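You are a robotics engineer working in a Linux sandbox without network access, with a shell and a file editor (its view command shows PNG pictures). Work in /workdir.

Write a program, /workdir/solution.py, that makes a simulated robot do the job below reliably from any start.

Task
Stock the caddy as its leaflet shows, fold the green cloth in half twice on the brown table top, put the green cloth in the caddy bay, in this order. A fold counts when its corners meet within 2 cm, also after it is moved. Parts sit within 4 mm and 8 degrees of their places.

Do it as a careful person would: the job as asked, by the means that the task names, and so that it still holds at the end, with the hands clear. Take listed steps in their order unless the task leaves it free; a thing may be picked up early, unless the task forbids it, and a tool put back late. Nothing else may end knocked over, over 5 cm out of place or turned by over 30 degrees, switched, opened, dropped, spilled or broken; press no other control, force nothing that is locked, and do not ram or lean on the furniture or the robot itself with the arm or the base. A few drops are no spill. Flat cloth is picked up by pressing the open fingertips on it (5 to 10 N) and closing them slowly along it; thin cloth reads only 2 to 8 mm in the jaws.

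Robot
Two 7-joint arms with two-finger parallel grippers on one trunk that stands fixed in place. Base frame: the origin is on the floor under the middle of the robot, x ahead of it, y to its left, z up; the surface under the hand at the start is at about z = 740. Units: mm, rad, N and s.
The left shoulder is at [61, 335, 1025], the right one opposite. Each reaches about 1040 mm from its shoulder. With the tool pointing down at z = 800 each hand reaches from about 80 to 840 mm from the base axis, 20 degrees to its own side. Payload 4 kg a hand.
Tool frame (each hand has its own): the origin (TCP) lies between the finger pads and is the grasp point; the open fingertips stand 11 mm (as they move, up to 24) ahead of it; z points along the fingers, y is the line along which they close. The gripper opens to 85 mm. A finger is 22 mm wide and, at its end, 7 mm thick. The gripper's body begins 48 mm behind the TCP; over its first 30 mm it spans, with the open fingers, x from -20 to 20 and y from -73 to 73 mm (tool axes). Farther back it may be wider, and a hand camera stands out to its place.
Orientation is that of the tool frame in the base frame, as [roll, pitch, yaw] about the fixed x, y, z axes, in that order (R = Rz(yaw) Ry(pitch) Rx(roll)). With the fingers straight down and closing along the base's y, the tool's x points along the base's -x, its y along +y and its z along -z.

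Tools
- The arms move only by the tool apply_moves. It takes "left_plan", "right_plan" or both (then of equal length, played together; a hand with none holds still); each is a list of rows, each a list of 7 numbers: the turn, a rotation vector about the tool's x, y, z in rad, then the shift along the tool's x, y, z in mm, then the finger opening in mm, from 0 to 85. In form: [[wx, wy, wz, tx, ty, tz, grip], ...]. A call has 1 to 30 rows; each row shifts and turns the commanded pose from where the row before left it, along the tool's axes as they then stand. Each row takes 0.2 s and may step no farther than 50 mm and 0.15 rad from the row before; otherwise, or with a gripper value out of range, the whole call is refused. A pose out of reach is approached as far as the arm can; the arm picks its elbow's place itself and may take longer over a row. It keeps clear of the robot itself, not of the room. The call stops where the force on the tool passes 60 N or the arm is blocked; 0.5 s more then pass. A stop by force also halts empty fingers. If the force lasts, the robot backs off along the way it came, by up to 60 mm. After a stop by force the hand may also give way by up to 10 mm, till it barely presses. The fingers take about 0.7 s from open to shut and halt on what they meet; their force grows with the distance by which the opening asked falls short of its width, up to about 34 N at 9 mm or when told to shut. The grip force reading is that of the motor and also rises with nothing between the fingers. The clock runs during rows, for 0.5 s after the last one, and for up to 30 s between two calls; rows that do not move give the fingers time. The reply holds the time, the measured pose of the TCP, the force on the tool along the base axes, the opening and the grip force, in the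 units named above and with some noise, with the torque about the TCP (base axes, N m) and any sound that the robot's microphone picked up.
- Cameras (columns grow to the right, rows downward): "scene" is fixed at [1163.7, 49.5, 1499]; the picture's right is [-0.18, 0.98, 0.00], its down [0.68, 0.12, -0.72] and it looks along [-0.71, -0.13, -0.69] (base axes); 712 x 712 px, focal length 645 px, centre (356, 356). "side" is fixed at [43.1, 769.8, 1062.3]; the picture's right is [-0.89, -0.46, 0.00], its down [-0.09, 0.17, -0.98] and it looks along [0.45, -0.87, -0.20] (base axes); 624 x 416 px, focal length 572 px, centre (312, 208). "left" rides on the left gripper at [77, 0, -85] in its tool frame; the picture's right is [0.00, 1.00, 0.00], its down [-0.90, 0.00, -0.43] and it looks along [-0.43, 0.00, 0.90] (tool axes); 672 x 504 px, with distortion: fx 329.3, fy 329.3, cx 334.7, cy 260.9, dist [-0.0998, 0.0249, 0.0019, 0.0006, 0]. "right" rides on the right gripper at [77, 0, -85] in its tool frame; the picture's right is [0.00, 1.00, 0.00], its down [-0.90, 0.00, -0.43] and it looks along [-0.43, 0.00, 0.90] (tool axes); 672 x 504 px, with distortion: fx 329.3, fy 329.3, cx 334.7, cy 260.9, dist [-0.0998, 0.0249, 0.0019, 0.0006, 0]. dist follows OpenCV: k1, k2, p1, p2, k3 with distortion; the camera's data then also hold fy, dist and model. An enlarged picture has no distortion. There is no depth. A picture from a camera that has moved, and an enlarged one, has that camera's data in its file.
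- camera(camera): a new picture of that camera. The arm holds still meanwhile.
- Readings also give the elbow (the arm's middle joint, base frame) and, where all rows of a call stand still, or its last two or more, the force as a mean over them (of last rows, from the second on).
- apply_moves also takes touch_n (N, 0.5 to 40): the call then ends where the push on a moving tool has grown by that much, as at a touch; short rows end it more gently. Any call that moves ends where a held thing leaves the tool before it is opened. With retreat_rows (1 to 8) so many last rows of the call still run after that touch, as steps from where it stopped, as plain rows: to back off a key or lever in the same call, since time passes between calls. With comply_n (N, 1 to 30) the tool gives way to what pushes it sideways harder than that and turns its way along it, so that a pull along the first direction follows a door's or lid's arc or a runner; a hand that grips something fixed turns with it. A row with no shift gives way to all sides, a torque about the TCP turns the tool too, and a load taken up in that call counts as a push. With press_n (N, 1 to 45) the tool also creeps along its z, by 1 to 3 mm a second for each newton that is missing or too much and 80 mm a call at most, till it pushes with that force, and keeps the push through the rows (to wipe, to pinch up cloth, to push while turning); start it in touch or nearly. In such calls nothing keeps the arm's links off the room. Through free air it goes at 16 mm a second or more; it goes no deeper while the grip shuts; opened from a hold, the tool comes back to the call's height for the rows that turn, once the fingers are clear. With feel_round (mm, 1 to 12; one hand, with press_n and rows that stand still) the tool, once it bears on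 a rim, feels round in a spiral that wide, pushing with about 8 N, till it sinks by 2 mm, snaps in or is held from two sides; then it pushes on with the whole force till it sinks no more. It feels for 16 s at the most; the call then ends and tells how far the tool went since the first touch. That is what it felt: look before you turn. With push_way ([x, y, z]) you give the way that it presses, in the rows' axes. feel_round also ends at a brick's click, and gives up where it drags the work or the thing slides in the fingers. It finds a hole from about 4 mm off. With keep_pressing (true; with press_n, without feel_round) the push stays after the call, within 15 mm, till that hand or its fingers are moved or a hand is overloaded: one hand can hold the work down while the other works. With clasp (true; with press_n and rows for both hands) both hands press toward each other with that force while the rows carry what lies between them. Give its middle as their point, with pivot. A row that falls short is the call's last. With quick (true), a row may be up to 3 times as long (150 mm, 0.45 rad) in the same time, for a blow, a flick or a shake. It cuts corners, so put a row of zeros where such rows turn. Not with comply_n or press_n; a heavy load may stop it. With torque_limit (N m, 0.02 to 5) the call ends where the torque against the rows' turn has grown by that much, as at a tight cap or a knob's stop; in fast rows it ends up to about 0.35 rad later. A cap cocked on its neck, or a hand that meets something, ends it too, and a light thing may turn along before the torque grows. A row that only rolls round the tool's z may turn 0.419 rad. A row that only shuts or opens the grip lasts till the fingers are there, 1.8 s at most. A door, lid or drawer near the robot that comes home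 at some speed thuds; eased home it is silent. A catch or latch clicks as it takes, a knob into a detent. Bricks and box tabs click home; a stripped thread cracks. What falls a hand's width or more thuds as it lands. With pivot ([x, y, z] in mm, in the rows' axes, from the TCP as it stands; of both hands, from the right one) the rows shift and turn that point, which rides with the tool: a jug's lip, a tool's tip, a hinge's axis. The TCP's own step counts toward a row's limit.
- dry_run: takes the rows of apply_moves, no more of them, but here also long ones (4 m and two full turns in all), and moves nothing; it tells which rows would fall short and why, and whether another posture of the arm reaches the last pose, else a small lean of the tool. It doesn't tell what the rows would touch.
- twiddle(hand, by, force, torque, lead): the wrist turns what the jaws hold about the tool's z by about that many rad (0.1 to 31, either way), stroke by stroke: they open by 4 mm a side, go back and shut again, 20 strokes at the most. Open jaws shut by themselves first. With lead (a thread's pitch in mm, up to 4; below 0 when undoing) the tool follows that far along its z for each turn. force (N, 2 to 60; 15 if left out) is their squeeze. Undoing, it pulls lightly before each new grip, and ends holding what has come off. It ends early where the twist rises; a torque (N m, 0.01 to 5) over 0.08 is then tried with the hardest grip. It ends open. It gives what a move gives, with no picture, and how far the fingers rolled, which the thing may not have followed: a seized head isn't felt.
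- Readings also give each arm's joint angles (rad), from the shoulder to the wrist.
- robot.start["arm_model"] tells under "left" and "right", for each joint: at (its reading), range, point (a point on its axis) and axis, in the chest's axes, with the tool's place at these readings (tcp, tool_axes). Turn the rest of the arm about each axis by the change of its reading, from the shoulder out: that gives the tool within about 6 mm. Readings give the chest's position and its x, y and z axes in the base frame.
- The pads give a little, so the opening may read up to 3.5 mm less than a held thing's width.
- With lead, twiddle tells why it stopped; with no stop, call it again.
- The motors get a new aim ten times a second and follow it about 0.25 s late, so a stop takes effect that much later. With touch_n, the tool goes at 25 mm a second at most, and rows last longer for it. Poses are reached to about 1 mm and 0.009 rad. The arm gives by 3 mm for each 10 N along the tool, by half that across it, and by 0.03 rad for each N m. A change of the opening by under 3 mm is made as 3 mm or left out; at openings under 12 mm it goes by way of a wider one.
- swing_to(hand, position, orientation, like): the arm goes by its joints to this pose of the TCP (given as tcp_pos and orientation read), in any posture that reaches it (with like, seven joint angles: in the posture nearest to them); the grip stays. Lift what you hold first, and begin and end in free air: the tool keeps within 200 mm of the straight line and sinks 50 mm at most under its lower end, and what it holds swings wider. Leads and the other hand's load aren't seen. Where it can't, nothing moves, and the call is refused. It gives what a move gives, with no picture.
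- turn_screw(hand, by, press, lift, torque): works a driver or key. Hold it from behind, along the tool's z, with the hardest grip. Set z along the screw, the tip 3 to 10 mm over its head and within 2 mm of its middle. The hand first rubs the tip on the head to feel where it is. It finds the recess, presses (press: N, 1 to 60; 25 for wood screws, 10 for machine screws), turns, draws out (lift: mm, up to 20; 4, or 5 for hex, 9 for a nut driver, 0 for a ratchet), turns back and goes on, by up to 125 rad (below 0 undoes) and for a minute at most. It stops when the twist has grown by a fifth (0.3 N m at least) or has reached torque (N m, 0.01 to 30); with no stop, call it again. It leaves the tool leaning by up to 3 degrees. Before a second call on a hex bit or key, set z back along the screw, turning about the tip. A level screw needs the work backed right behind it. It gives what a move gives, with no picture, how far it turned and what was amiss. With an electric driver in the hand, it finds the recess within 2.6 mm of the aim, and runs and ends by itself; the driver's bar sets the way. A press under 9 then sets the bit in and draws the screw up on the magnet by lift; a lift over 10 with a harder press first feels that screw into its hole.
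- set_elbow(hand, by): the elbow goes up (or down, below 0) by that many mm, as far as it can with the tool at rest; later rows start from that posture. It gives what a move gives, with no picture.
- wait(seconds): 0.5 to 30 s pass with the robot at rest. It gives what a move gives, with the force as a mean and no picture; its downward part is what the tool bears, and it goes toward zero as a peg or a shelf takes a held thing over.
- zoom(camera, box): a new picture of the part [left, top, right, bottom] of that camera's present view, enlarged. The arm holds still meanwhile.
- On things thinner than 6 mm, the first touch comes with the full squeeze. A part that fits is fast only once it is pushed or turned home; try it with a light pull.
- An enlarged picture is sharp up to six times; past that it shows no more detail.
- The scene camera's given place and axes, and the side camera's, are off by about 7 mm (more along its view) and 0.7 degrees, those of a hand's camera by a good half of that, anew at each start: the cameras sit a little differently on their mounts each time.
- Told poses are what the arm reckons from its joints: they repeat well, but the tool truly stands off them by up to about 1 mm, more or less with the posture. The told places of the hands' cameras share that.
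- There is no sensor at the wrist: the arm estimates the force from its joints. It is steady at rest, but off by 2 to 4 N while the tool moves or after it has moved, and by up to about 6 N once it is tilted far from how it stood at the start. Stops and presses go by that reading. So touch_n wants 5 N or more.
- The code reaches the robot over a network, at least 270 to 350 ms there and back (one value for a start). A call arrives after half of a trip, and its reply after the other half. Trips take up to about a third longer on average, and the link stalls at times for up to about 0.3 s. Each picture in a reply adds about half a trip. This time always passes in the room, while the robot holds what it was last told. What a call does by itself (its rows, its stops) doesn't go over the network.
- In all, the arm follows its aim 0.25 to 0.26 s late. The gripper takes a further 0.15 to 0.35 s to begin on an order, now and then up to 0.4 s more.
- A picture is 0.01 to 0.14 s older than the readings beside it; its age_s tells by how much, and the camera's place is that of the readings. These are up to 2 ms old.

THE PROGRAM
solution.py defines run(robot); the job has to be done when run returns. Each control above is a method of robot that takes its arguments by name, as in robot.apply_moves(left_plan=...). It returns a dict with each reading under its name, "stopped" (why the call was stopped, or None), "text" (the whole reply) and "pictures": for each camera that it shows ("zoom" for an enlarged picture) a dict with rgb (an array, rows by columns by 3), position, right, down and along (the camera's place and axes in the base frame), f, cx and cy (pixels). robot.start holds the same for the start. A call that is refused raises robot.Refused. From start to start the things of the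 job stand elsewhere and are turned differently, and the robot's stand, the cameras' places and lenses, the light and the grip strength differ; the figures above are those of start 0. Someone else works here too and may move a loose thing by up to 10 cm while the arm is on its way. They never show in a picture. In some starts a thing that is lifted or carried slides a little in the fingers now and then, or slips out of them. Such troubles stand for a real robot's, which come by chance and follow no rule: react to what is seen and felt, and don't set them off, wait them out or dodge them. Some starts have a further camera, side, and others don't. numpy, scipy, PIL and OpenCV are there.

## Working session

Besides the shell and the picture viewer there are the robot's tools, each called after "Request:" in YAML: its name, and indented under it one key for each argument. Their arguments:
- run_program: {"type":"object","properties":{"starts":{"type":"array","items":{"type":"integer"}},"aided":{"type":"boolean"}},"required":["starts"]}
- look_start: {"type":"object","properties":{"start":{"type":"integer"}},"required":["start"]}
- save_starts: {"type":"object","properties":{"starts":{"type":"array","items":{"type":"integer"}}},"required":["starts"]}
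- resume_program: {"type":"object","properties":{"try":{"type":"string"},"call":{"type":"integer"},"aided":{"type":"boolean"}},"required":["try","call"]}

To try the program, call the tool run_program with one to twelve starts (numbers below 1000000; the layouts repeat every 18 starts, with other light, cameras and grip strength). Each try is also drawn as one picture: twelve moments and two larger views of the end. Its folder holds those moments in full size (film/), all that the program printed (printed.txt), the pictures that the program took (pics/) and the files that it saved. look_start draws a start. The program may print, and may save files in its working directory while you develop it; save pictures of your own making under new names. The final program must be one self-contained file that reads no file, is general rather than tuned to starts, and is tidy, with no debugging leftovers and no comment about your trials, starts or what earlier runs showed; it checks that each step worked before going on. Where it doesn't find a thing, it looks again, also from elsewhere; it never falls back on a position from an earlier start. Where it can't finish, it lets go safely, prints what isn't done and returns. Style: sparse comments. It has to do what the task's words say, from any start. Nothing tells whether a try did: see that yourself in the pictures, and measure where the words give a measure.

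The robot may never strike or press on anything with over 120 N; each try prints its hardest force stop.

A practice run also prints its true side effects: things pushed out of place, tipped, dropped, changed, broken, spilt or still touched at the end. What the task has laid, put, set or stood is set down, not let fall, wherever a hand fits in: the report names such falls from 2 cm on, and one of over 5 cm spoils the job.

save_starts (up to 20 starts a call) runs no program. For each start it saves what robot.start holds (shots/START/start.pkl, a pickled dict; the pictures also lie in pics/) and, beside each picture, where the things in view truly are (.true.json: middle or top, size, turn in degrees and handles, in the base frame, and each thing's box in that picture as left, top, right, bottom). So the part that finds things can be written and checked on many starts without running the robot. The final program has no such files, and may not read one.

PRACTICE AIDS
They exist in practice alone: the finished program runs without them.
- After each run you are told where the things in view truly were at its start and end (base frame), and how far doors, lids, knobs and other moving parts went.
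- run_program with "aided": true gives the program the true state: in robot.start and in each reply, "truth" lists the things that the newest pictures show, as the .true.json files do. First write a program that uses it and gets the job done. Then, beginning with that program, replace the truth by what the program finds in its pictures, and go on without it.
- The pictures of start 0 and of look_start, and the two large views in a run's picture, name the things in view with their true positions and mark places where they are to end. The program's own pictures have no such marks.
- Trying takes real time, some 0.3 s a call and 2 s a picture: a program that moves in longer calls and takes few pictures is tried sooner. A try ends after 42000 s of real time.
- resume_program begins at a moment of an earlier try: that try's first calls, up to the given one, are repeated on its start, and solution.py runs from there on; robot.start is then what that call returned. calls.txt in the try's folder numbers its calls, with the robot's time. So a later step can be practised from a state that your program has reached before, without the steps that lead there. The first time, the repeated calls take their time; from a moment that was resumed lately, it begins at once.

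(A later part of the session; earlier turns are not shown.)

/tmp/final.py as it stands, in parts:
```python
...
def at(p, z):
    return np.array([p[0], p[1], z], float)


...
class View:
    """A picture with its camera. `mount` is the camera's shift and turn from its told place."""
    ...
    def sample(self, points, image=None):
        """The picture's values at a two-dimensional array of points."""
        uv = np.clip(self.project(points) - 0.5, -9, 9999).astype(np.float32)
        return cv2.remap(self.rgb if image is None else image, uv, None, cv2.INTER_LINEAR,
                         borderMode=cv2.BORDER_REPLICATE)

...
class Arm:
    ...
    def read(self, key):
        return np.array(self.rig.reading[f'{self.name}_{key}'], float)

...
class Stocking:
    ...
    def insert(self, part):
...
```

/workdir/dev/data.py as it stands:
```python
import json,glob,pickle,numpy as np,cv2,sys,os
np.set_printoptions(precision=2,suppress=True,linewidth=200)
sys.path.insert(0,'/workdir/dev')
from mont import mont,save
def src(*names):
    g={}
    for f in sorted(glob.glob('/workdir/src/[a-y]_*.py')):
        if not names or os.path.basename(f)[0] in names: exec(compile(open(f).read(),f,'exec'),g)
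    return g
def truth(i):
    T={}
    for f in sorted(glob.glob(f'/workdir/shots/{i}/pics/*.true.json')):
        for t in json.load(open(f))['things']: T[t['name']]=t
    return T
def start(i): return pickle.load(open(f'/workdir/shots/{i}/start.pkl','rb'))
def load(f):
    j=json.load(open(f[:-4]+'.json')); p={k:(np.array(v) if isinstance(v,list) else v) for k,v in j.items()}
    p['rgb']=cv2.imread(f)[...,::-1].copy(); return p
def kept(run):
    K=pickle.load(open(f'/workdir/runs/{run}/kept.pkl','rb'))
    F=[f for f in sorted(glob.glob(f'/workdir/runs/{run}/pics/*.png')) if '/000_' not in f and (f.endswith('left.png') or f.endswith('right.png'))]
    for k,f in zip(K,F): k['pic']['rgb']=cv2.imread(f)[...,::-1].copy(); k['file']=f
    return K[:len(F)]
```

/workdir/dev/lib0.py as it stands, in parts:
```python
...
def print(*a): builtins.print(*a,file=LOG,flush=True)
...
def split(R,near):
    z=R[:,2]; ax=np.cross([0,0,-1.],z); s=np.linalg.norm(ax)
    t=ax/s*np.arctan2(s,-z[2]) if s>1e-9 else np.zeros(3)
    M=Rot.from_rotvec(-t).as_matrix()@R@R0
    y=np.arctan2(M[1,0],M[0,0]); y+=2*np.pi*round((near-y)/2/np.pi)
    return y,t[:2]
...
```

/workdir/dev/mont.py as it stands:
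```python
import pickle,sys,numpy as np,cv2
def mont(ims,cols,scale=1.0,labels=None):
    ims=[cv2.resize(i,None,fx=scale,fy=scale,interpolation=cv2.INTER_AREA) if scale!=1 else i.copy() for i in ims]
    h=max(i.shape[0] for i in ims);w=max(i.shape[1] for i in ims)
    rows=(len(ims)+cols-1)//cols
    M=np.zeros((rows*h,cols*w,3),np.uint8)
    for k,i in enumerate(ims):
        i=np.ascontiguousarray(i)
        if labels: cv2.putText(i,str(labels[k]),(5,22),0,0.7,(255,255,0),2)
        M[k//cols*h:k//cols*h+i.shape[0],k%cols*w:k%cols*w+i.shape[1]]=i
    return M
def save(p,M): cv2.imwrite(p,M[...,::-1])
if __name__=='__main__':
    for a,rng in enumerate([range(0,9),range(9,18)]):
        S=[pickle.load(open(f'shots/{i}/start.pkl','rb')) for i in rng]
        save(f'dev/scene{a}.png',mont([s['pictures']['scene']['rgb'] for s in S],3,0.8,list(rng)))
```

View /workdir/dev/a.png

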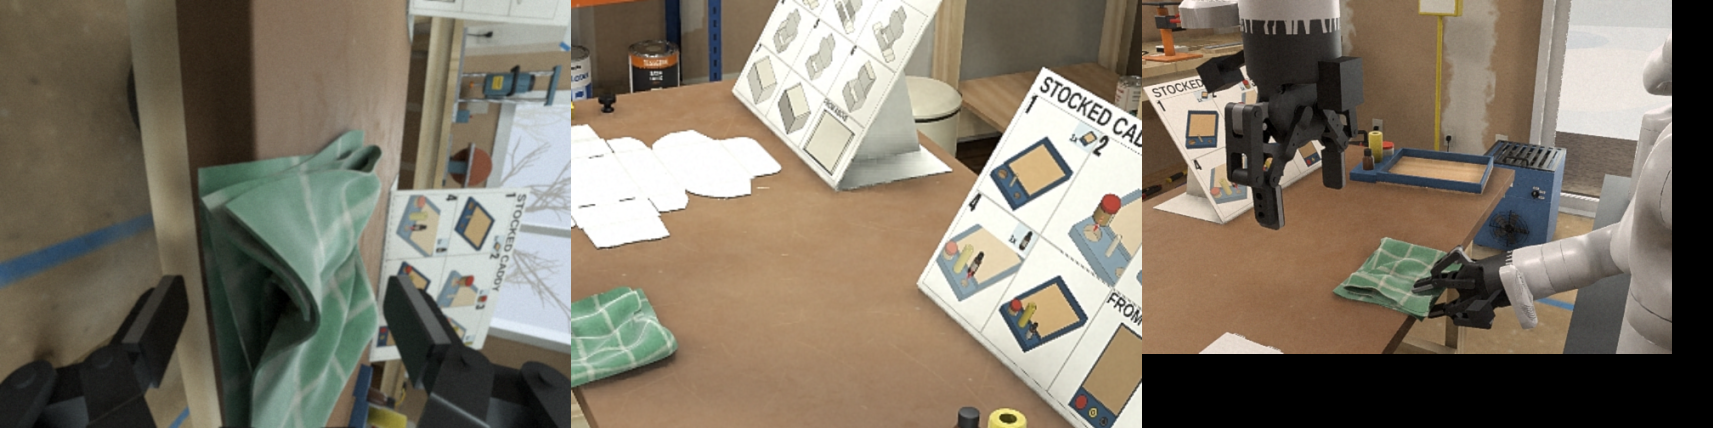

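```bash
cd /workdir && python3 - <<'E'
import sys,re,glob,pickle,numpy as np
np.set_printoptions(precision=1,suppress=True,linewidth=200)
for r in sorted(glob.glob('runs/02[35]_*')):
    L=open(r+'/log.txt').read().splitlines()
    e=[l for l in L if l.startswith('  edge')]
    if not e: continue
    a=[np.array(x.split(),float) for x in re.findall(r'\[(.*?)\]',e[0])]
    true=min((330,380,430),key=lambda t:abs(t-a[0][0]))
    c=[l for l in L if l.startswith('cloth')]
    J=[l for l in L if l.startswith('  jaws')]
    out=[]
    for j in J:
        b=[np.array(x.split(),float) for x in re.findall(r'\[(.*?)\]',j)]
        out+= [j.split()[1], b[0], b[1]]
    print(r[5:], e[0].split()[1], 'err %.1f'%(a[0][0]-true),'y %.0f'%a[0][1],'tilt',a[1][1], *out)
E
grep -h '^cloth' runs/025_*/log.txt
```

```text
023_start181 11.4 err -1.3 y 233 tilt -0.3 2.9 [ 1.7 -0.3  2.9] [ 0.2 -0.1  1.3] 4.3 [3.3 0.2 4.8] [0.9 0.1 0.9]
023_start183 13.7 err 0.3 y 152 tilt 0.0 2.4 [-1.8  3.   0.1] [-0.  -0.1  1.3] 3.9 [-1.   3.5  0.8] [ 1.  -0.3  1.4]
023_start185 12.9 err -0.5 y 239 tilt 0.3 2.3 [-0.2  2.1  5.1] [-0.7 -0.9  1.1] 4.4 [0.5 1.8 5.9] [0.7 0.6 0.8]
023_start186 14.4 err 2.9 y 98 tilt 0.0 2.4 [-2.9  1.7  6.3] [0.  0.3 1. ] 4.5 [-3.6  2.9  3.5] [ 0.6 -1.2  0.8]
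023_start187 14.7 err 2.2 y 203 tilt 0.3 2.5 [-6.6 -1.6  2.6] [-0.2  0.1  1.1] 4.0 [-3.2 -1.5  1.8] [ 0.5 -0.   1.8]
023_start188 14.4 err 1.4 y 130 tilt 0.3 2.3 [0.5 1.7 4.4] [0.4 0.2 0.8] 4.4 [-0.7  2.6  4. ] [ 0.6 -0.5  0.7]
023_start189 14.7 err 1.1 y 130 tilt -0.3 1.9 [-1.2 -0.3  2.6] [-0.2  0.6  0.8] 3.6 [ 2.6 -1.4  1.5] [0.9 0.3 0.7]
023_start192 12.8 err 1.1 y 149 tilt 0.3 2.4 [-0.6 -1.7  1.8] [0.5 0.2 0.5] 4.3 [1.4 0.1 2.5] [ 0.4 -0.6  0.5]
023_start193 14.1 err 1.2 y 110 tilt 0.3 2.8 [ 3.2  2.2 -0.2] [-0.1  0.3  1. ] 4.4 [2.1 2.7 0.5] [ 1.  -0.3  0.7]
023_start194 11.2 err 1.4 y 202 tilt 0.0 2.3 [ 0.1 -1.8  2.9] [-0.  -0.2  1.3] 4.8 [ 3.4 -1.2  3. ] [1.1 0.6 2.6]
023_start195 13.2 err -0.3 y 183 tilt 0.0 2.4 [ 0.8 -2.   7.1] [ 0.8 -0.4  1.8] 4.1 [ 0.3 -0.7  8.6] [2.1 0.8 2.5]
025_start216 13.4 err 0.9 y 124 tilt -0.3 2.8 [0.4 1.8 5.7] [0.1 0.1 0.7] 4.5 [-0.2  1.6  3.7] [ 1.6 -0.1  1.1]
025_start217 12.1 err -1.5 y 234 tilt 0.0 2.3 [ 0.  -2.3  2.4] [-0.   0.1  0.3] 4.4 [-1.1 -0.6  5.5] [1.3 0.5 2.1]
025_start218 13.1 err 2.6 y 130 tilt -0.3 2.3 [-0.9 -2.9  4.1] [ 0.6 -0.2  0.6] 4.4 [-1.6 -0.1  1.2] [ 1.3 -0.3  0.5]
025_start219 14.4 err 2.1 y 159 tilt 0.0 2.3 [ 0.6 -0.2  4.8] [-0.2 -0.2  1.6]
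025_start220 13.5 err 0.8 y 102 tilt 0.0 2.3 [-0.3 -1.6  7. ] [ 0.3 -0.4  0.7] 4.6 [ 1.4 -1.5  4.4] [ 1.1 -0.4  0.3]
025_start221 11.4 err 0.2 y 243 tilt 0.3 2.8 [-0.8 -2.   2. ] [-0.2  0.1  1.1] 4.3 [-1.9  0.4  5.1] [0.1 0.1 0.3]
025_start222 12.8 err -0.5 y 88 tilt 0.3 2.9 [1.8 1.6 5.8] [0.7 0.2 0.5] 4.4 [1.2 1.5 4.7] [ 0.2 -0.1  0.5]
025_start223 13.2 err 0.8 y 196 tilt 0.0 2.9 [-1.4 -2.9  1.4] [0.4 0.3 1.1] 4.4 [-2.4 -0.7  2.3] [ 1.6 -0.5  2.2]
025_start224 13.6 err -0.5 y 128 tilt 0.7 2.4 [ 1.6 -2.   8.4] [-0.   0.1  0.5] 4.0 [ 2.9 -1.8  7.9] [ 0.9 -0.3  1.7]
025_start225 14.4 err 2.2 y 123 tilt 0.0 2.4 [-0.1 -1.3  3.5] [-0.3  0.2  0.4] 4.3 [1.8 1.1 3.3] [ 0.4 -0.5  1.7]
025_start226 13.5 err -0.5 y 150 tilt 0.0 2.7 [-0.8 -2.1  7.3] [ 0.6 -0.6  1.2] 4.4 [-0.2 -0.9  7.5] [0.6 0.5 1.5]
025_start227 14.0 err 1.9 y 102 tilt -0.3 2.3 [ 0.6 -2.4  3.7] [-0.2  0.5  0.3] 4.3 [-0.1 -1.3  1.9] [ 0.2  0.1 -0.1]
cloth [-0.7  2.5 -0.5  0.5  1.8  0.5  2.1  2.3] [ 0.1  0.9  4.6  0.1 -0.1 -0. ]
cloth [ -2.2   0.3  44.6 -10.7  -0.1   1.1  -1.    1.1] [ 0.1  1.2  2.7 -0.2  0.2  0.1]
cloth [-1.   2.4  1.  -0.1  3.6 -0.1  4.6  1.9] [-0.9 -4.8 -2.2 -0.2  0.1  0.1]
cloth [2.4 2.  2.1 1.4 2.3 2.7 2.  1.9] [3.4 0.1 2.3 0.  0.1 0. ]
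cloth [0.3 2.  1.  1.9 0.1 2.1 1.  2.2] [ 0.2  0.1 -2.7  0.1  0.2  0.1]
cloth [ 0.9  1.1  1.1  2.6 -0.9  2.7 -0.4  2.1] [ 1.4  0.3  1.5 -0.  -0.1 -0. ]
cloth [ 0.8 -1.7  0.1 -0.5 -0.5 -0.4 -0.2 -1.4] [-1.8 -2.7 -2.5  0.3 -0.1  0. ]
cloth [ 0.2  1.9  0.3  2.9 -0.1  2.6  0.5  2.3] [ 1.3  0.4  5.4  0.2 -0.5 -0.1]
cloth [ 0.7  0.4  0.4  3.  -1.5  2.7 -1.6  0.6] [-2.5  1.9 -5.4 -0.   0.   0. ]
cloth [0.8 1.1 1.5 0.3 2.8 1.2 2.5 1.9] [-0.4  2.3  2.8  0.1 -0.2 -0.1]
cloth [-0.5  0.5 -0.9 -0.7  0.2 -1.   0.8  0.5] [-2.7 -3.1  2.1  0.4 -0.3 -0.1]
cloth [-0.9  0.1  0.1 -2.6  1.7 -1.1  2.5  0.4] [ 3.   0.2  1.4 -0.1  0.3  0.1]
```

```bash
cd /workdir && python3 - <<'E'
import sys; sys.path.insert(0,'dev')
from data import *
ims=[];lab=[]
for r in ('025_start224','025_start226'):
    K=kept(r)
    for k in K[-6:]: ims.append(k['pic']['rgb']); lab.append(f"{r[-3:]} {k['hand']} {k['time']}")
save('dev/a.png',mont(ims,4,0.7,lab))
E
```

```text
(no output)
```

View /workdir/dev/a.png

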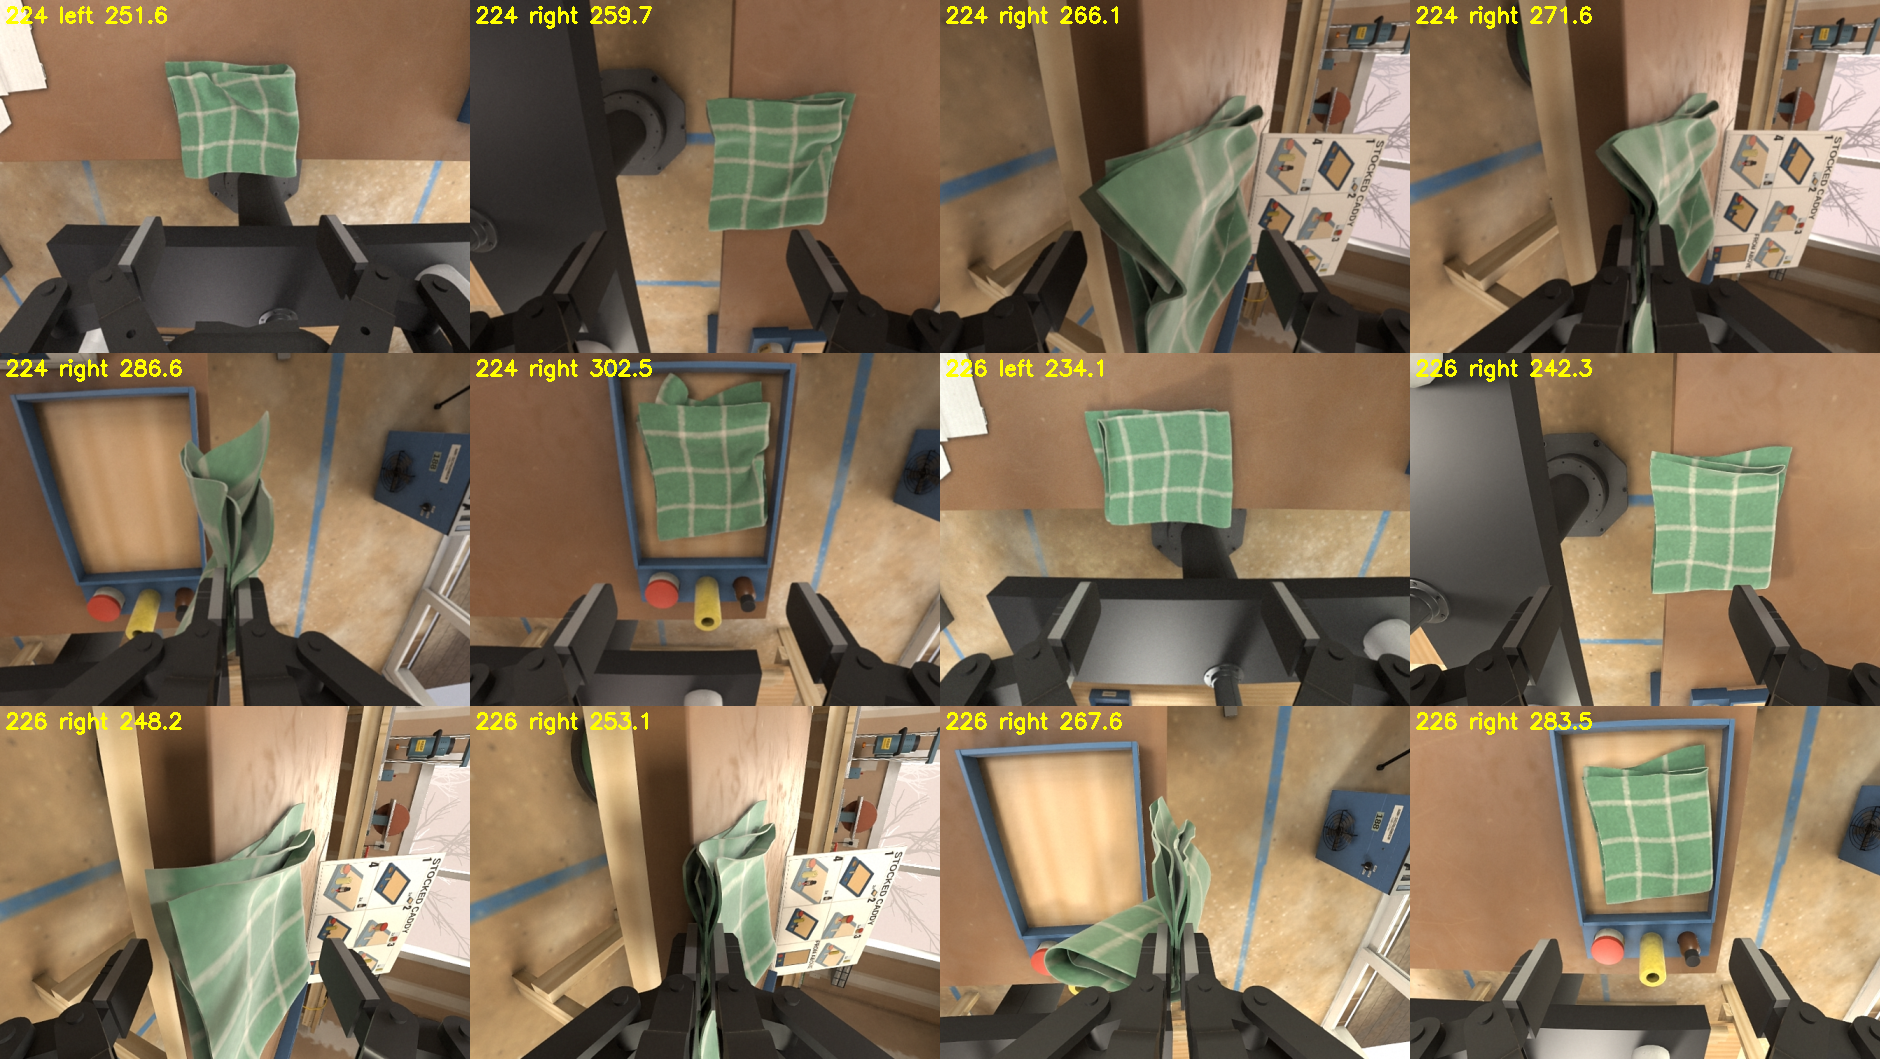

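```bash
cd /workdir && grep -c . runs/025_start224/log.txt; grep -h 'in hand' runs/025_start224/log.txt; for r in runs/025_*; do echo $r $(grep -h 'in hand' $r/log.txt | sed 's/  in hand //; s/\].*/]/' | tr -s ' '); done; python3 - <<'E'
import sys; sys.path.insert(0,'dev')
from data import *
K=kept('025_start224')
ims=[cv2.resize(k['pic']['rgb'][60:504,180:500],None,fx=1.6,fy=1.6) for k in K[-4:-1]]
ims.append(cv2.resize(K[-1]['pic']['rgb'][0:300,190:510],None,fx=1.6,fy=1.6))
save('dev/a.png',mont(ims,4,0.9))
E
ls runs/025_start224/pics | tail -12
```

```text
89
  in hand [-0.3 -0.   0.2] [0.3 0.  0. ] 1.0 48.4
  in hand [ 0.3 -0.  -0.3] [-0.2  0.   0. ] 0.95 33.6
  in hand [-1.1 -0.   0.1] [ 0.   0.6 -0. ] 0.85 28.8
runs/025_start216 [ 0.2 -0. -0.6] [ 0.2 -0. -0.1] [ 0.8 0. -0.8]
runs/025_start217 [-0.2 0. -0.2] [ 0.3 0. -0.2] [ 0.2 -0. -0.7]
runs/025_start218 [ 0. 0. -0.] [ 1.5 0. -0.4] [-0.4 0. 0.5]
runs/025_start219 [-0.2 0. 0.4] [-0.7 0. -0.2] [-0.6 -0. 1. ]
runs/025_start220 [-0.4 0. 0.1] [ 0.5 0. -0.1] [ 0.5 -0. -0.8]
runs/025_start221 [-0.2 -0. 0.2] [ 0.4 0. -0.2] [-1.3 0. 1.2]
runs/025_start222 [-0. 0. -0.3] [-0.1 0. -0.1] [ 0.6 -0. -0.8]
runs/025_start223 [-0.3 0. 0. ] [ 0.4 0. -0. ] [-1.1 0. 1.2]
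runs/025_start224 [-0.3 -0. 0.2] [ 0.3 -0. -0.3] [-1.1 -0. 0.1]
runs/025_start225 [ 0.6 0. -0.7] [ 0.5 0. -0.2] [ 0.3 -0. -0.4]
runs/025_start226 [ 0. -0. -0.3] [ 0. -0. -0.1] [-0.4 -0. 0. ]
runs/025_start227 [-0.4 -0. 0.1] [ 0.7 0. -0.2] [0.5 0. 0.1]
159_right.json
159_right.png
162_right.json
162_right.png
168_right.json
168_right.png
169_zoom.json
169_zoom.png
171_zoom.json
171_zoom.png
177_right.json
177_right.png
```

View /workdir/dev/a.png

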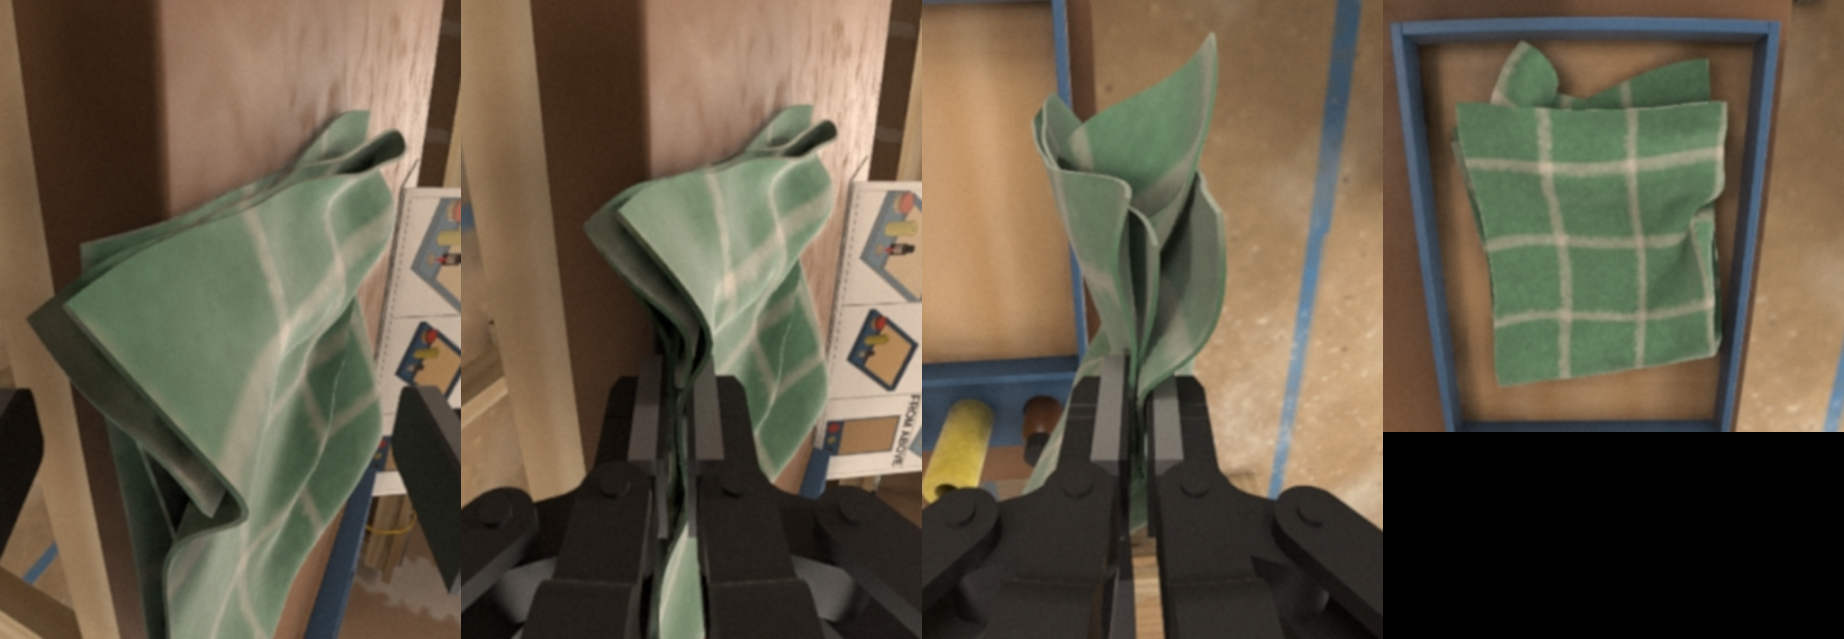

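```bash
cd /workdir && cat > dev/pool.py <<'E'
import sys,glob,re,ast,numpy as np
np.set_printoptions(precision=1,suppress=True,linewidth=220)
def states(r):
    S={}
    for l in open(r+'/log.txt'):
        m=re.match(r'(\w+) (\[\[.*\]\]) \[(.*?)\] (\S+) (\S+)',l)
        if m: S[m[1]]=(np.array(ast.literal_eval(m[2]),float),float(m[4]))
    return S
def gap(C): return max(np.linalg.norm(a-b) for a in C for b in C)
if __name__=='__main__':
    tags=sys.argv[2].split(','); A={t:[] for t in tags}
    for r in sorted(glob.glob(f'runs/{sys.argv[1]}_*')):
        S=states(r); out=[]
        for t in tags:
            if t not in S: continue
            C,top=S[t]; D=(C-C[2:].mean(0))[:,:2].ravel()[[0,1,2,3,6,7]]
            if gap(C)<35: A[t].append(D)
            out.append(f"{' '.join('%3d'%d for d in D[:4])} z{C[0,2]-C[3,2]:2.0f} top{top-740:2.0f} g{gap(C):2.0f} |")
        print(r[5:8],r.split('start')[1],*out)
    for t in tags: print(t,np.mean(A[t],0),np.std(A[t],0))
E
python3 dev/pool.py '02[35]' down,fold2,pushed,bay
```

```text
023 181   4  -5   8  -8 z21 top31 g26 |   0   0   1  -7 z 1 top23 g10 |   0   0   0  -7 z 2 top24 g14 |   2  -4  -5 -11 z 1 top38 g14 |
023 183   8  -7  11  -7 z24 top36 g31 |   0   2   3  -1 z 0 top28 g 8 |  -2   7   0   0 z 5 top29 g12 |  11  -3   3  -9 z-1 top38 g14 |
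023 185   1  -7   4  -8 z24 top33 g29 |  -7  -4  -2  -5 z 1 top31 g12 |  -4   1   0  -2 z 2 top31 g10 |   5  -1  -2  -7 z 1 top38 g10 |
023 186   3  -4   7  -4 z28 top36 g30 |   0   8   0   2 z 0 top33 g11 |   1   8  -3   3 z-2 top33 g11 |  11  -3   2  -6 z-2 top36 g14 |
023 187   6  -6   9  -5 z26 top39 g29 |   0   7   0   2 z 0 top34 g10 |   0   7  -1   2 z-1 top34 g10 |  10  -3   1  -7 z-2 top36 g12 |
023 188   7  -6   9  -6 z25 top37 g29 |  -3  -2   1  -2 z 1 top33 g 8 |   0   3   1   2 z 0 top34 g10 |   9  -4   4 -11 z-1 top39 g14 |
023 189   9   6 -24 -23 z27 top33 g56 |   7  15 -29  -7 z 2 top22 g42 |   4  16 -23 -11 z 3 top23 g42 |  19 -10 -16  22 z 2 top63 g48 |
023 191
023 192   8  -8  10  -9 z26 top37 g31 |  -1  -2   2  -3 z 1 top31 g 9 |   1   4   2   1 z 2 top32 g11 |   8  -4   0  -9 z-1 top42 g11 |
023 193   8  -6  10  -7 z27 top35 g31 |  -1   2   2  -2 z 0 top27 g 7 |  -1   6   1   2 z 4 top28 g10 |  10  -6  -2  -8 z 0 top29 g15 |
023 194   6  -5   9  -5 z25 top32 g29 | -10   0  -4   0 z 1 top30 g13 |  -6   9  -4   7 z 0 top31 g13 |  13  -2   9  -6 z-2 top36 g16 |
023 195   0   0   4  -4 z30 top36 g31 |  -8  11  -3   6 z-1 top30 g15 |  -8   8  -6   5 z-5 top30 g15 |  11   8   5   0 z-2 top42 g17 |
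025 216   2  -5   7 -10 z34 top38 g40 |  -4  10  -2   5 z-1 top37 g13 |  -4   9  -5   5 z-3 top38 g13 |  13   2   6  -4 z-2 top39 g16 |
025 217  -1  -3   4 -15 z31 top40 g43 |  -9   8  -5   5 z 0 top32 g13 |  -7   7  -7   5 z-5 top32 g13 |  11   5   8  -1 z-2 top37 g14 |
025 218   4  -4   8  -7 z28 top35 g32 |  -3   2   0  -1 z-1 top32 g 8 |   0   7   0   3 z-1 top33 g11 |  11  -5   0  -7 z-2 top27 g15 |
025 219   5  -4   7  -4 z25 top33 g27 |  -9  -4  -5  -3 z 3 top34 g14 |  -8  -2  -7  -4 z 5 top34 g19 |
025 220   2  -1   7  -1 z24 top39 g26 |  -1   9   0   5 z-1 top34 g12 |  -1   8  -1   5 z-4 top34 g13 |  13  -2   6  -8 z-2 top38 g16 |
025 221   6  -5  10  -4 z26 top37 g29 |  -1   8   1   2 z 0 top32 g11 |  -1   7  -1   2 z-2 top33 g10 |  12  -3   1  -6 z-2 top38 g15 |
025 222   3  -8   6 -10 z25 top33 g29 |  -5  -3  -1  -6 z 0 top31 g11 |  -2   4  -1  -2 z 0 top32 g10 |  15  -7   6 -14 z-2 top36 g18 |
025 223   0   1   3  -2 z31 top38 g32 |  -5  15  -6   7 z-1 top27 g18 |  -5  11  -9   5 z-9 top26 g18 |  15   5   3   2 z-2 top30 g20 |
025 224  -1   0   1  -1 z27 top35 g27 | -13   0  -8   1 z-1 top34 g16 | -11  -2 -11   1 z-3 top33 g15 |  45 -45  16  -8 z13 top40 g68 |
025 225   7  -3  11  -4 z25 top38 g32 |  -1  -1   4  -1 z 1 top38 g 7 |   2   9   4   7 z 3 top39 g15 |  17  -9  10 -17 z-2 top39 g22 |
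025 226   0  -3   3  -5 z26 top34 g28 |  -5   4  -3  -1 z-1 top34 g 8 |  -3   9  -4   2 z-3 top35 g13 |  14  -2   1  -4 z-2 top30 g16 |
025 227   0  -5   6  -6 z26 top34 g28 |  -7  -1   0  -3 z 1 top34 g10 |  -3   6   1   1 z 0 top34 g 9 |  12   0   3  -8 z-2 top36 g14 |
down [ 4.1 -4.5  7.5 -5.5 -1.8 -3. ] [3.  2.6 2.8 2.5 0.3 0.3]
fold2 [-4.4  3.1 -1.1 -0.1 -1.7 -3. ] [3.9 5.5 3.3 3.9 0.3 0.4]
pushed [-3.   5.8 -2.6  2.1 -1.5 -3.2] [3.5 3.7 3.8 3.4 0.3 0.3]
bay [11.4 -1.9  3.  -7.1 -2.5 -0.6] [3.3 4.2 3.9 4.5 0.5 0.5]
```

```bash
cd /workdir && python3 - <<'E'
import sys; sys.path.insert(0,'dev')
from data import *
ims=[];lab=[]
for r in sorted(glob.glob('runs/02[35]_*')):
    K=kept(r[5:])
    c=[k for k in K if k['hand']=='right' and k['width']>80 and k['pos'][2]<760 and k['axes'][0,2]>0.5]
    if len(c)>1: ims.append(np.rot90(c[-1]['pic']['rgb'][100:504,190:480])); lab.append(r[-3:])
save('dev/a.png',mont(ims,6,0.72,lab))
E
```

```text
(no output)
```

View /workdir/dev/a.png

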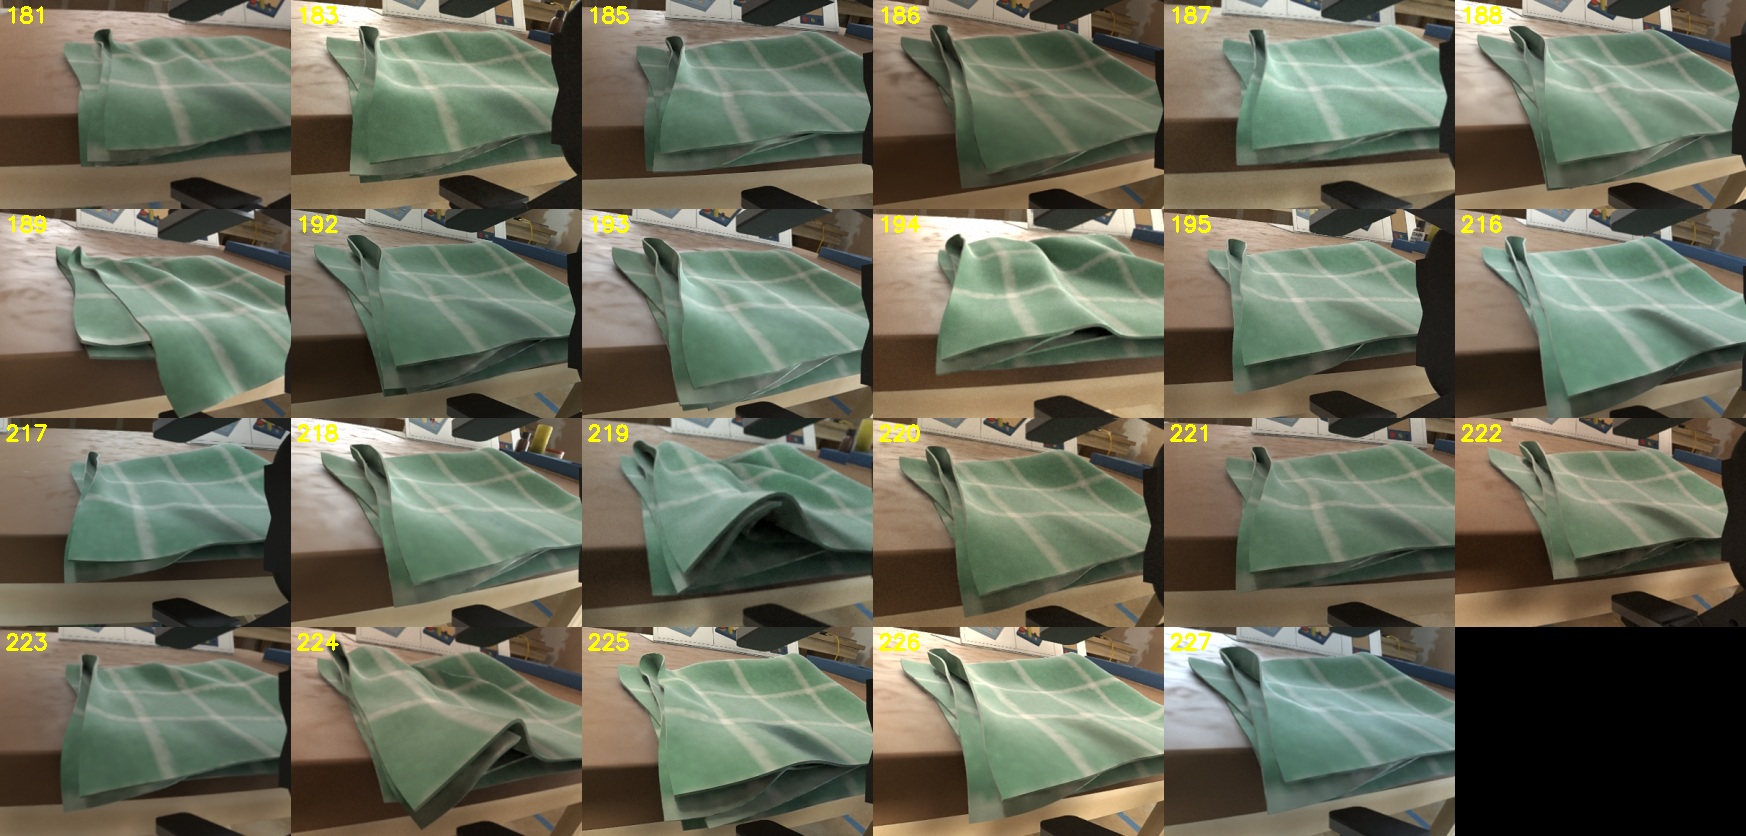

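```bash
cd /workdir && cat > dev/t38.py <<'E'
import sys; sys.path.insert(0,'dev')
from data import *
g=src(); g['note']=lambda *a:None; globals().update(g)
ims=[];lab=[]
for r in sorted(glob.glob(f'runs/{sys.argv[1]}_*')):
    K=kept(r[5:]); T=[l for l in open(r+'/log.txt') if l.startswith('fold2 ')]
    if not T: continue
    t=float(T[0].split(' t ')[1].split()[0])
    ks=[k for k in K if k['hand']=='left' and k['time']>t][:1]+K[-1:]
    for k,z in zip(ks,(746,752)):
        v=View(k['pic'],k['mount'],85); c=k['truth']['green cloth']; M=np.array(c['centre'])
        a,b=np.meshgrid(np.arange(130,-130,-0.8),np.arange(130,-130,-0.8),indexing='ij')
        ax=(X,Y) if z==746 else (-Y,X)
        im=v.sample(at(M,z)+a[...,None]*ax[0]+b[...,None]*ax[1]).astype(np.uint8).copy()
        for q in c['own_corners']: cv2.circle(im,(int((130-(q-M)@ax[1])/0.8),int((130-(q-M)@ax[0])/0.8)),2,(255,0,0),-1)
        cv2.line(im,(5,315),(30,315),(255,255,0),2)
        ims.append(im); lab.append(r[-3:])
save('dev/a.png',mont(ims,6,0.9,lab))
E
python3 dev/t38.py 025
```

```text
(no output)
```

View /workdir/dev/a.png

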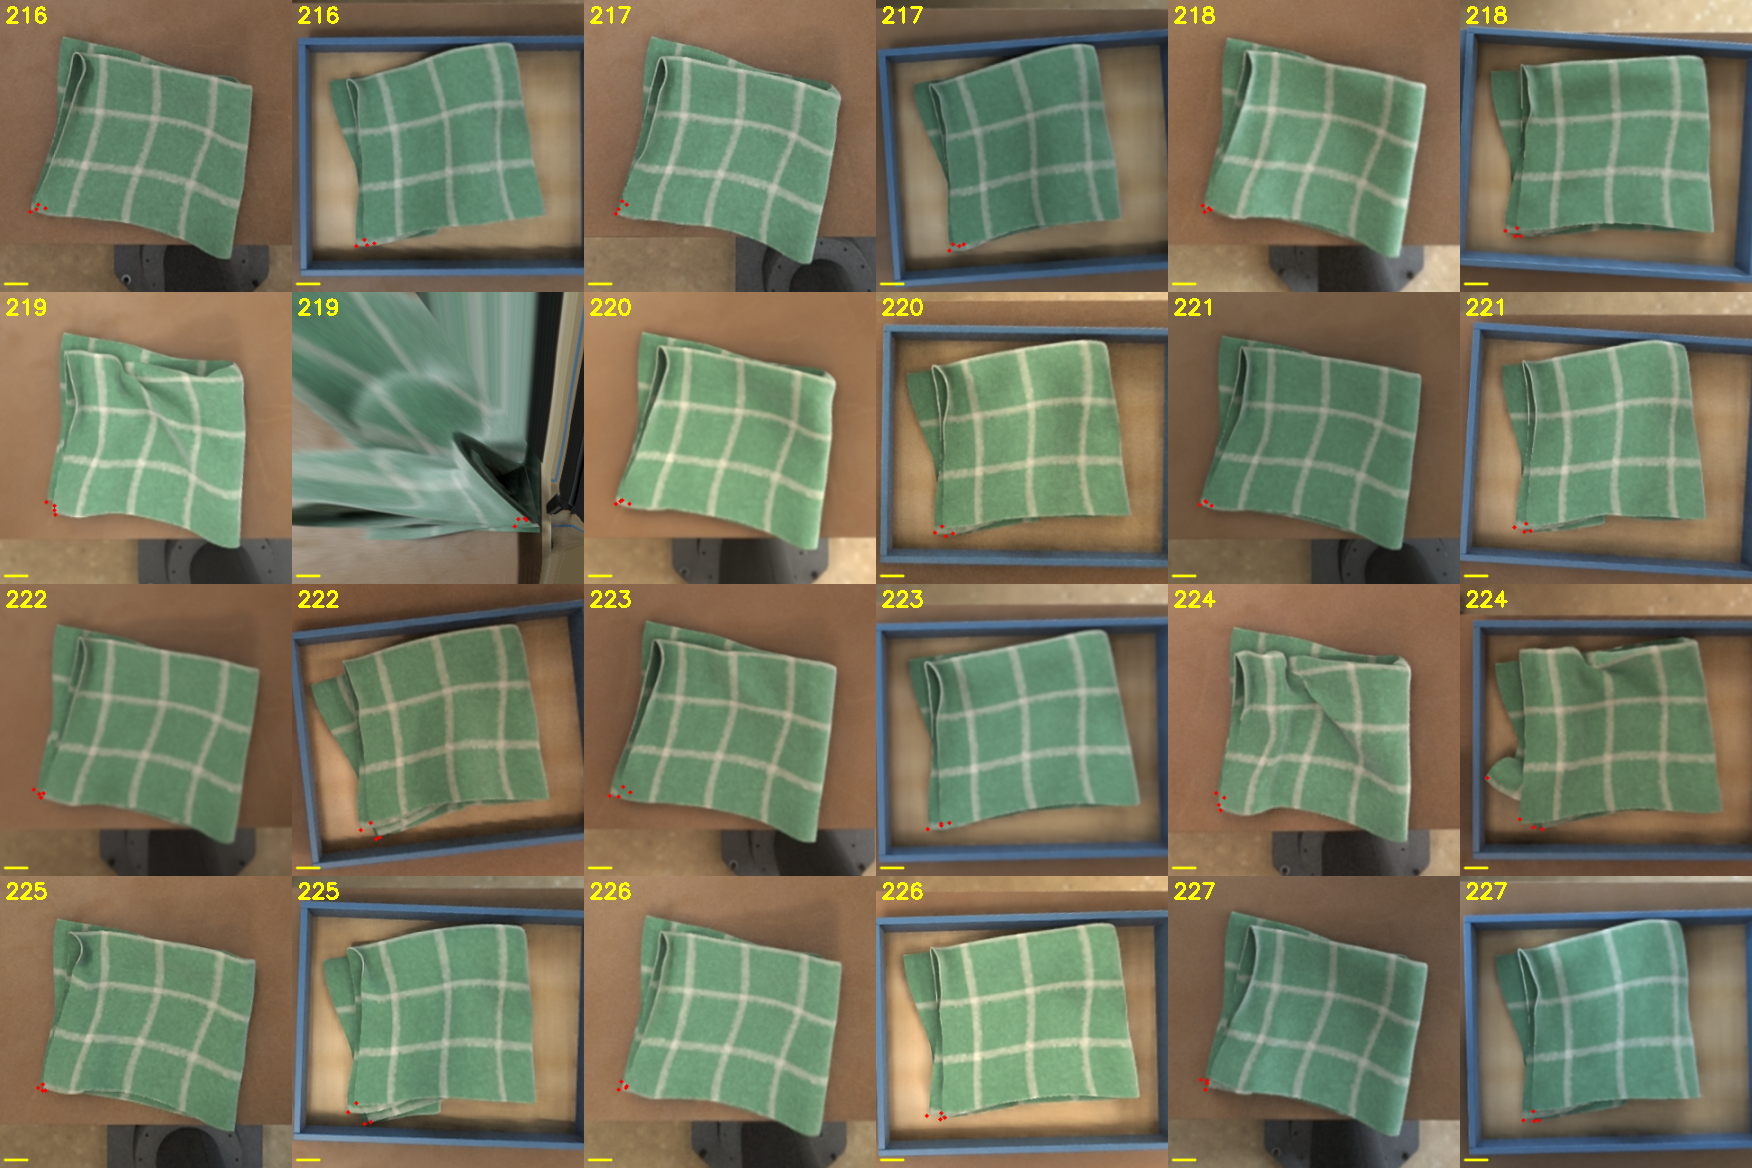

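```bash
cd /workdir && grep -n -i -E "VAR|V\[|V\." dev/g_fold_021.py dev/g_fold_022.py | cut -c1-240; cat dev/x8.py | cut -c1-240; python3 dev/pool.py '02[12]' down,fold2,pushed,bay; grep -h VAR runs/02[12]_*/log.txt; python3 dev/t38.py '02[23]'
```

```text
LAYS = [0, 1, 2, 3, 4, 5, 7, 10, 12, 15, 16, 17]
def run(robot):
    rig = Rig(robot); L, R = rig.left, rig.right
    k = layout(rig); n = LAYS.index(k)
    f1 = (0, 0.17)
    helped = True
    st = ((30, 36, 44, 54)[n // 3], *((1, 1), (-1, 0), (-1, 1))[n % 3])
    note('VAR', k, st)
    try:
        place = spot_cloth(rig.start_views())
        L.swing(L.home)
        job = Stocking(rig); job.survey()
        for p in job.parts: job.stock(p)
        note('stocked t', rig.reading['time_s'], 'wall', round(time.time() - T0))
        R.park()
        job = Folding(rig, job.caddy)
        place = job.first_fold(*job.survey(place), *f1)
        place = job.second_fold(place, helped)
        place = job.slide(place, 1)
        L.park()
        job.stow(place, *st)
        R.go(dict(grip=85)); sheet, C = job.measure(R, job.caddy.bay, 300); note('inbay', sheet.area, job.caddy.own(C)[:, :2].ravel())
    except Exception as e:
        import traceback; note('ERR', repr(e), traceback.format_exc()); rig.fixed_views()
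021 144   3  -8   8  -8 z25 top36 g28 |  -7   0  -4  -2 z 2 top32 g10 |
021 145   1  -8   4  -7 z24 top47 g28 | -10   1  -7  -1 z 1 top47 g12 |  -8   0  -9  -5 z-3 top47 g13 |  14   4   9  -3 z 3 top49 g30 |
021 146  -6  -3   0  -5 z31 top45 g34 | -13   6 -12  -2 z-1 top46 g15 |
021 148
021 149  -7 -14   8 -20 z25 top30 g36 |  -8 -10   4 -19 z 1 top30 g24 |  -5 -12   6 -17 z 0 top30 g26 |   5   1  -5 -11 z 3 top52 g20 |
021 150  -7 -15  -1 -19 z27 top39 g34 |  -5  -9   0 -16 z 1 top38 g20 |
021 152 -12 -12  -3 -16 z26 top55 g34 |  -4  -6   0 -16 z 6 top55 g22 |
021 153   7 -19  13 -24 z45 top39 g54 |  14 -11  15 -21 z18 top37 g37 |  10 -11  11 -20 z19 top37 g38 |   2 -24  -8 -18 z10 top48 g31 |
021 155  -2  -2   5  -3 z29 top52 g31 |  -8   6  -5   1 z 1 top51 g11 |
021 157   4  -5   8  -4 z24 top48 g27 |  -4   6  -3   2 z 2 top48 g10 |  -3   4  -8   0 z-3 top48 g11 |   9   0   0   0 z-1 top47 g13 |
021 158  -3  -4   1  -7 z25 top35 g28 | -11   3 -10  -1 z-1 top35 g13 |  -7   0 -10  -5 z-8 top35 g14 |   4   0  -4  -2 z20 top30 g21 |
021 159
022 162   2  -6  12  -9 z24 top37 g35 |  -8   7  -4   0 z 2 top27 g12 |  -5   5  -7  -1 z-6 top28 g12 |  11   4   2   0 z-2 top39 g14 |
022 163   5  -8  22 -25 z24 top36 g48 |  -3   3  11  -6 z 1 top22 g20 |  -3   3   6  -4 z 0 top21 g24 |   6 -18   0  -6 z-5 top70 g33 |
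022 164  -7  -7   2 -13 z37 top51 g40 | -13   9  -9   2 z-1 top50 g17 | -10   5 -12  -1 z-10 top50 g19 |   8 -18  -2 -18 z-3 top61 g22 |
022 165  -4 -11   8 -23 z39 top41 g44 | -10  10  -3  -2 z-1 top37 g19 |  -7   4 -10  -3 z-11 top37 g23 |   4  12  -3   2 z-2 top42 g16 |
022 166  -3  -8   2 -10 z26 top47 g30 | -11  -1  -7  -6 z 1 top48 g14 |  -6   0  -8  -8 z-4 top48 g15 |   7 -30  -2 -28 z-21 top64 g43 |
022 167  -3  -6  -1 -10 z25 top34 g29 | -13   1 -11  -5 z-1 top32 g16 | -12   2 -13  -6 z 1 top33 g18 | 234 -255 219 -260 z 7 top48 g351 |
022 169
022 172  -4  -8   2 -12 z35 top37 g39 | -12   7  -8   1 z-1 top32 g15 | -13   5 -12  -2 z-4 top33 g15 | 212 -240 201 -237 z 7 top60 g323 |
022 174  -1  -9   1  -9 z29 top33 g32 |  -9   4 -10  -3 z 2 top33 g14 |  -9   3 -15  -6 z 2 top34 g20 | 190 -294 179 -291 z 8 top40 g354 |
022 177   5  -8  12 -11 z35 top50 g40 |  -4   7   0   2 z 1 top50 g10 |  -4   6  -4   2 z-1 top50 g16 |  10  -2   3  -7 z 1 top47 g13 |
022 178   3  -6   7  -5 z26 top36 g30 |  -6   0  -3  -1 z 2 top34 g 9 |  -4   2  -6  -1 z-1 top34 g11 |   1 -14 -38 -13 z-4 top69 g46 |
022 179   0  -8   3  -8 z25 top37 g28 | -10  -2  -8  -5 z 0 top33 g13 |  -7  -2  -8  -6 z-2 top33 g15 |   0 -11  -7 -11 z 1 top57 g18 |
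down [-2.  -7.5  2.8 -8.8 -1.7 -2.8] [4.6 3.4 3.7 4.4 0.2 0.4]
fold2 [-8.8  2.2 -4.7 -4.  -1.6 -2.6] [3.2 5.7 5.6 6.2 0.3 0.7]
pushed [-7.1  1.7 -7.6 -4.3 -1.1 -2.9] [3.  4.5 6.  4.5 0.4 0.7]
bay [ 6.9 -4.7 -1.5 -6.9  0.8 -1.7] [ 4.1 10.9  4.9  6.6  5.7  2.8]
VAR 0 (0, 0.17) True slide 0 (28, 0)
VAR 1 (0, 0.17) True slide 1 (42, 0)
VAR 2 (0, 0.17) True slide 2 (56, 1)
VAR 4 (-29, 0) True slide 3 (28, 1)
VAR 5 (0, 0.17) False slide 0 (42, 0)
VAR 6 (0, 0.17) False slide 1 (56, 0)
VAR 8 (0, 0.17) False slide 2 (28, 1)
VAR 9 (-29, 0) False slide 3 (42, 1)
VAR 11 (0, 0.17) True slide 0 (56, 0)
VAR 13 (0, 0.17) True slide 1 (28, 0)
VAR 14 (0, 0.17) True slide 2 (42, 1)
VAR 15 (-29, 0) True slide 3 (56, 1)
VAR 0 (30, 1, 1)
VAR 1 (30, -1, 0)
VAR 2 (30, -1, 1)
VAR 3 (36, 1, 1)
VAR 4 (36, -1, 0)
VAR 5 (36, -1, 1)
VAR 7 (44, 1, 1)
VAR 10 (44, -1, 0)
VAR 12 (44, -1, 1)
VAR 15 (54, 1, 1)
VAR 16 (54, -1, 0)
VAR 17 (54, -1, 1)
```

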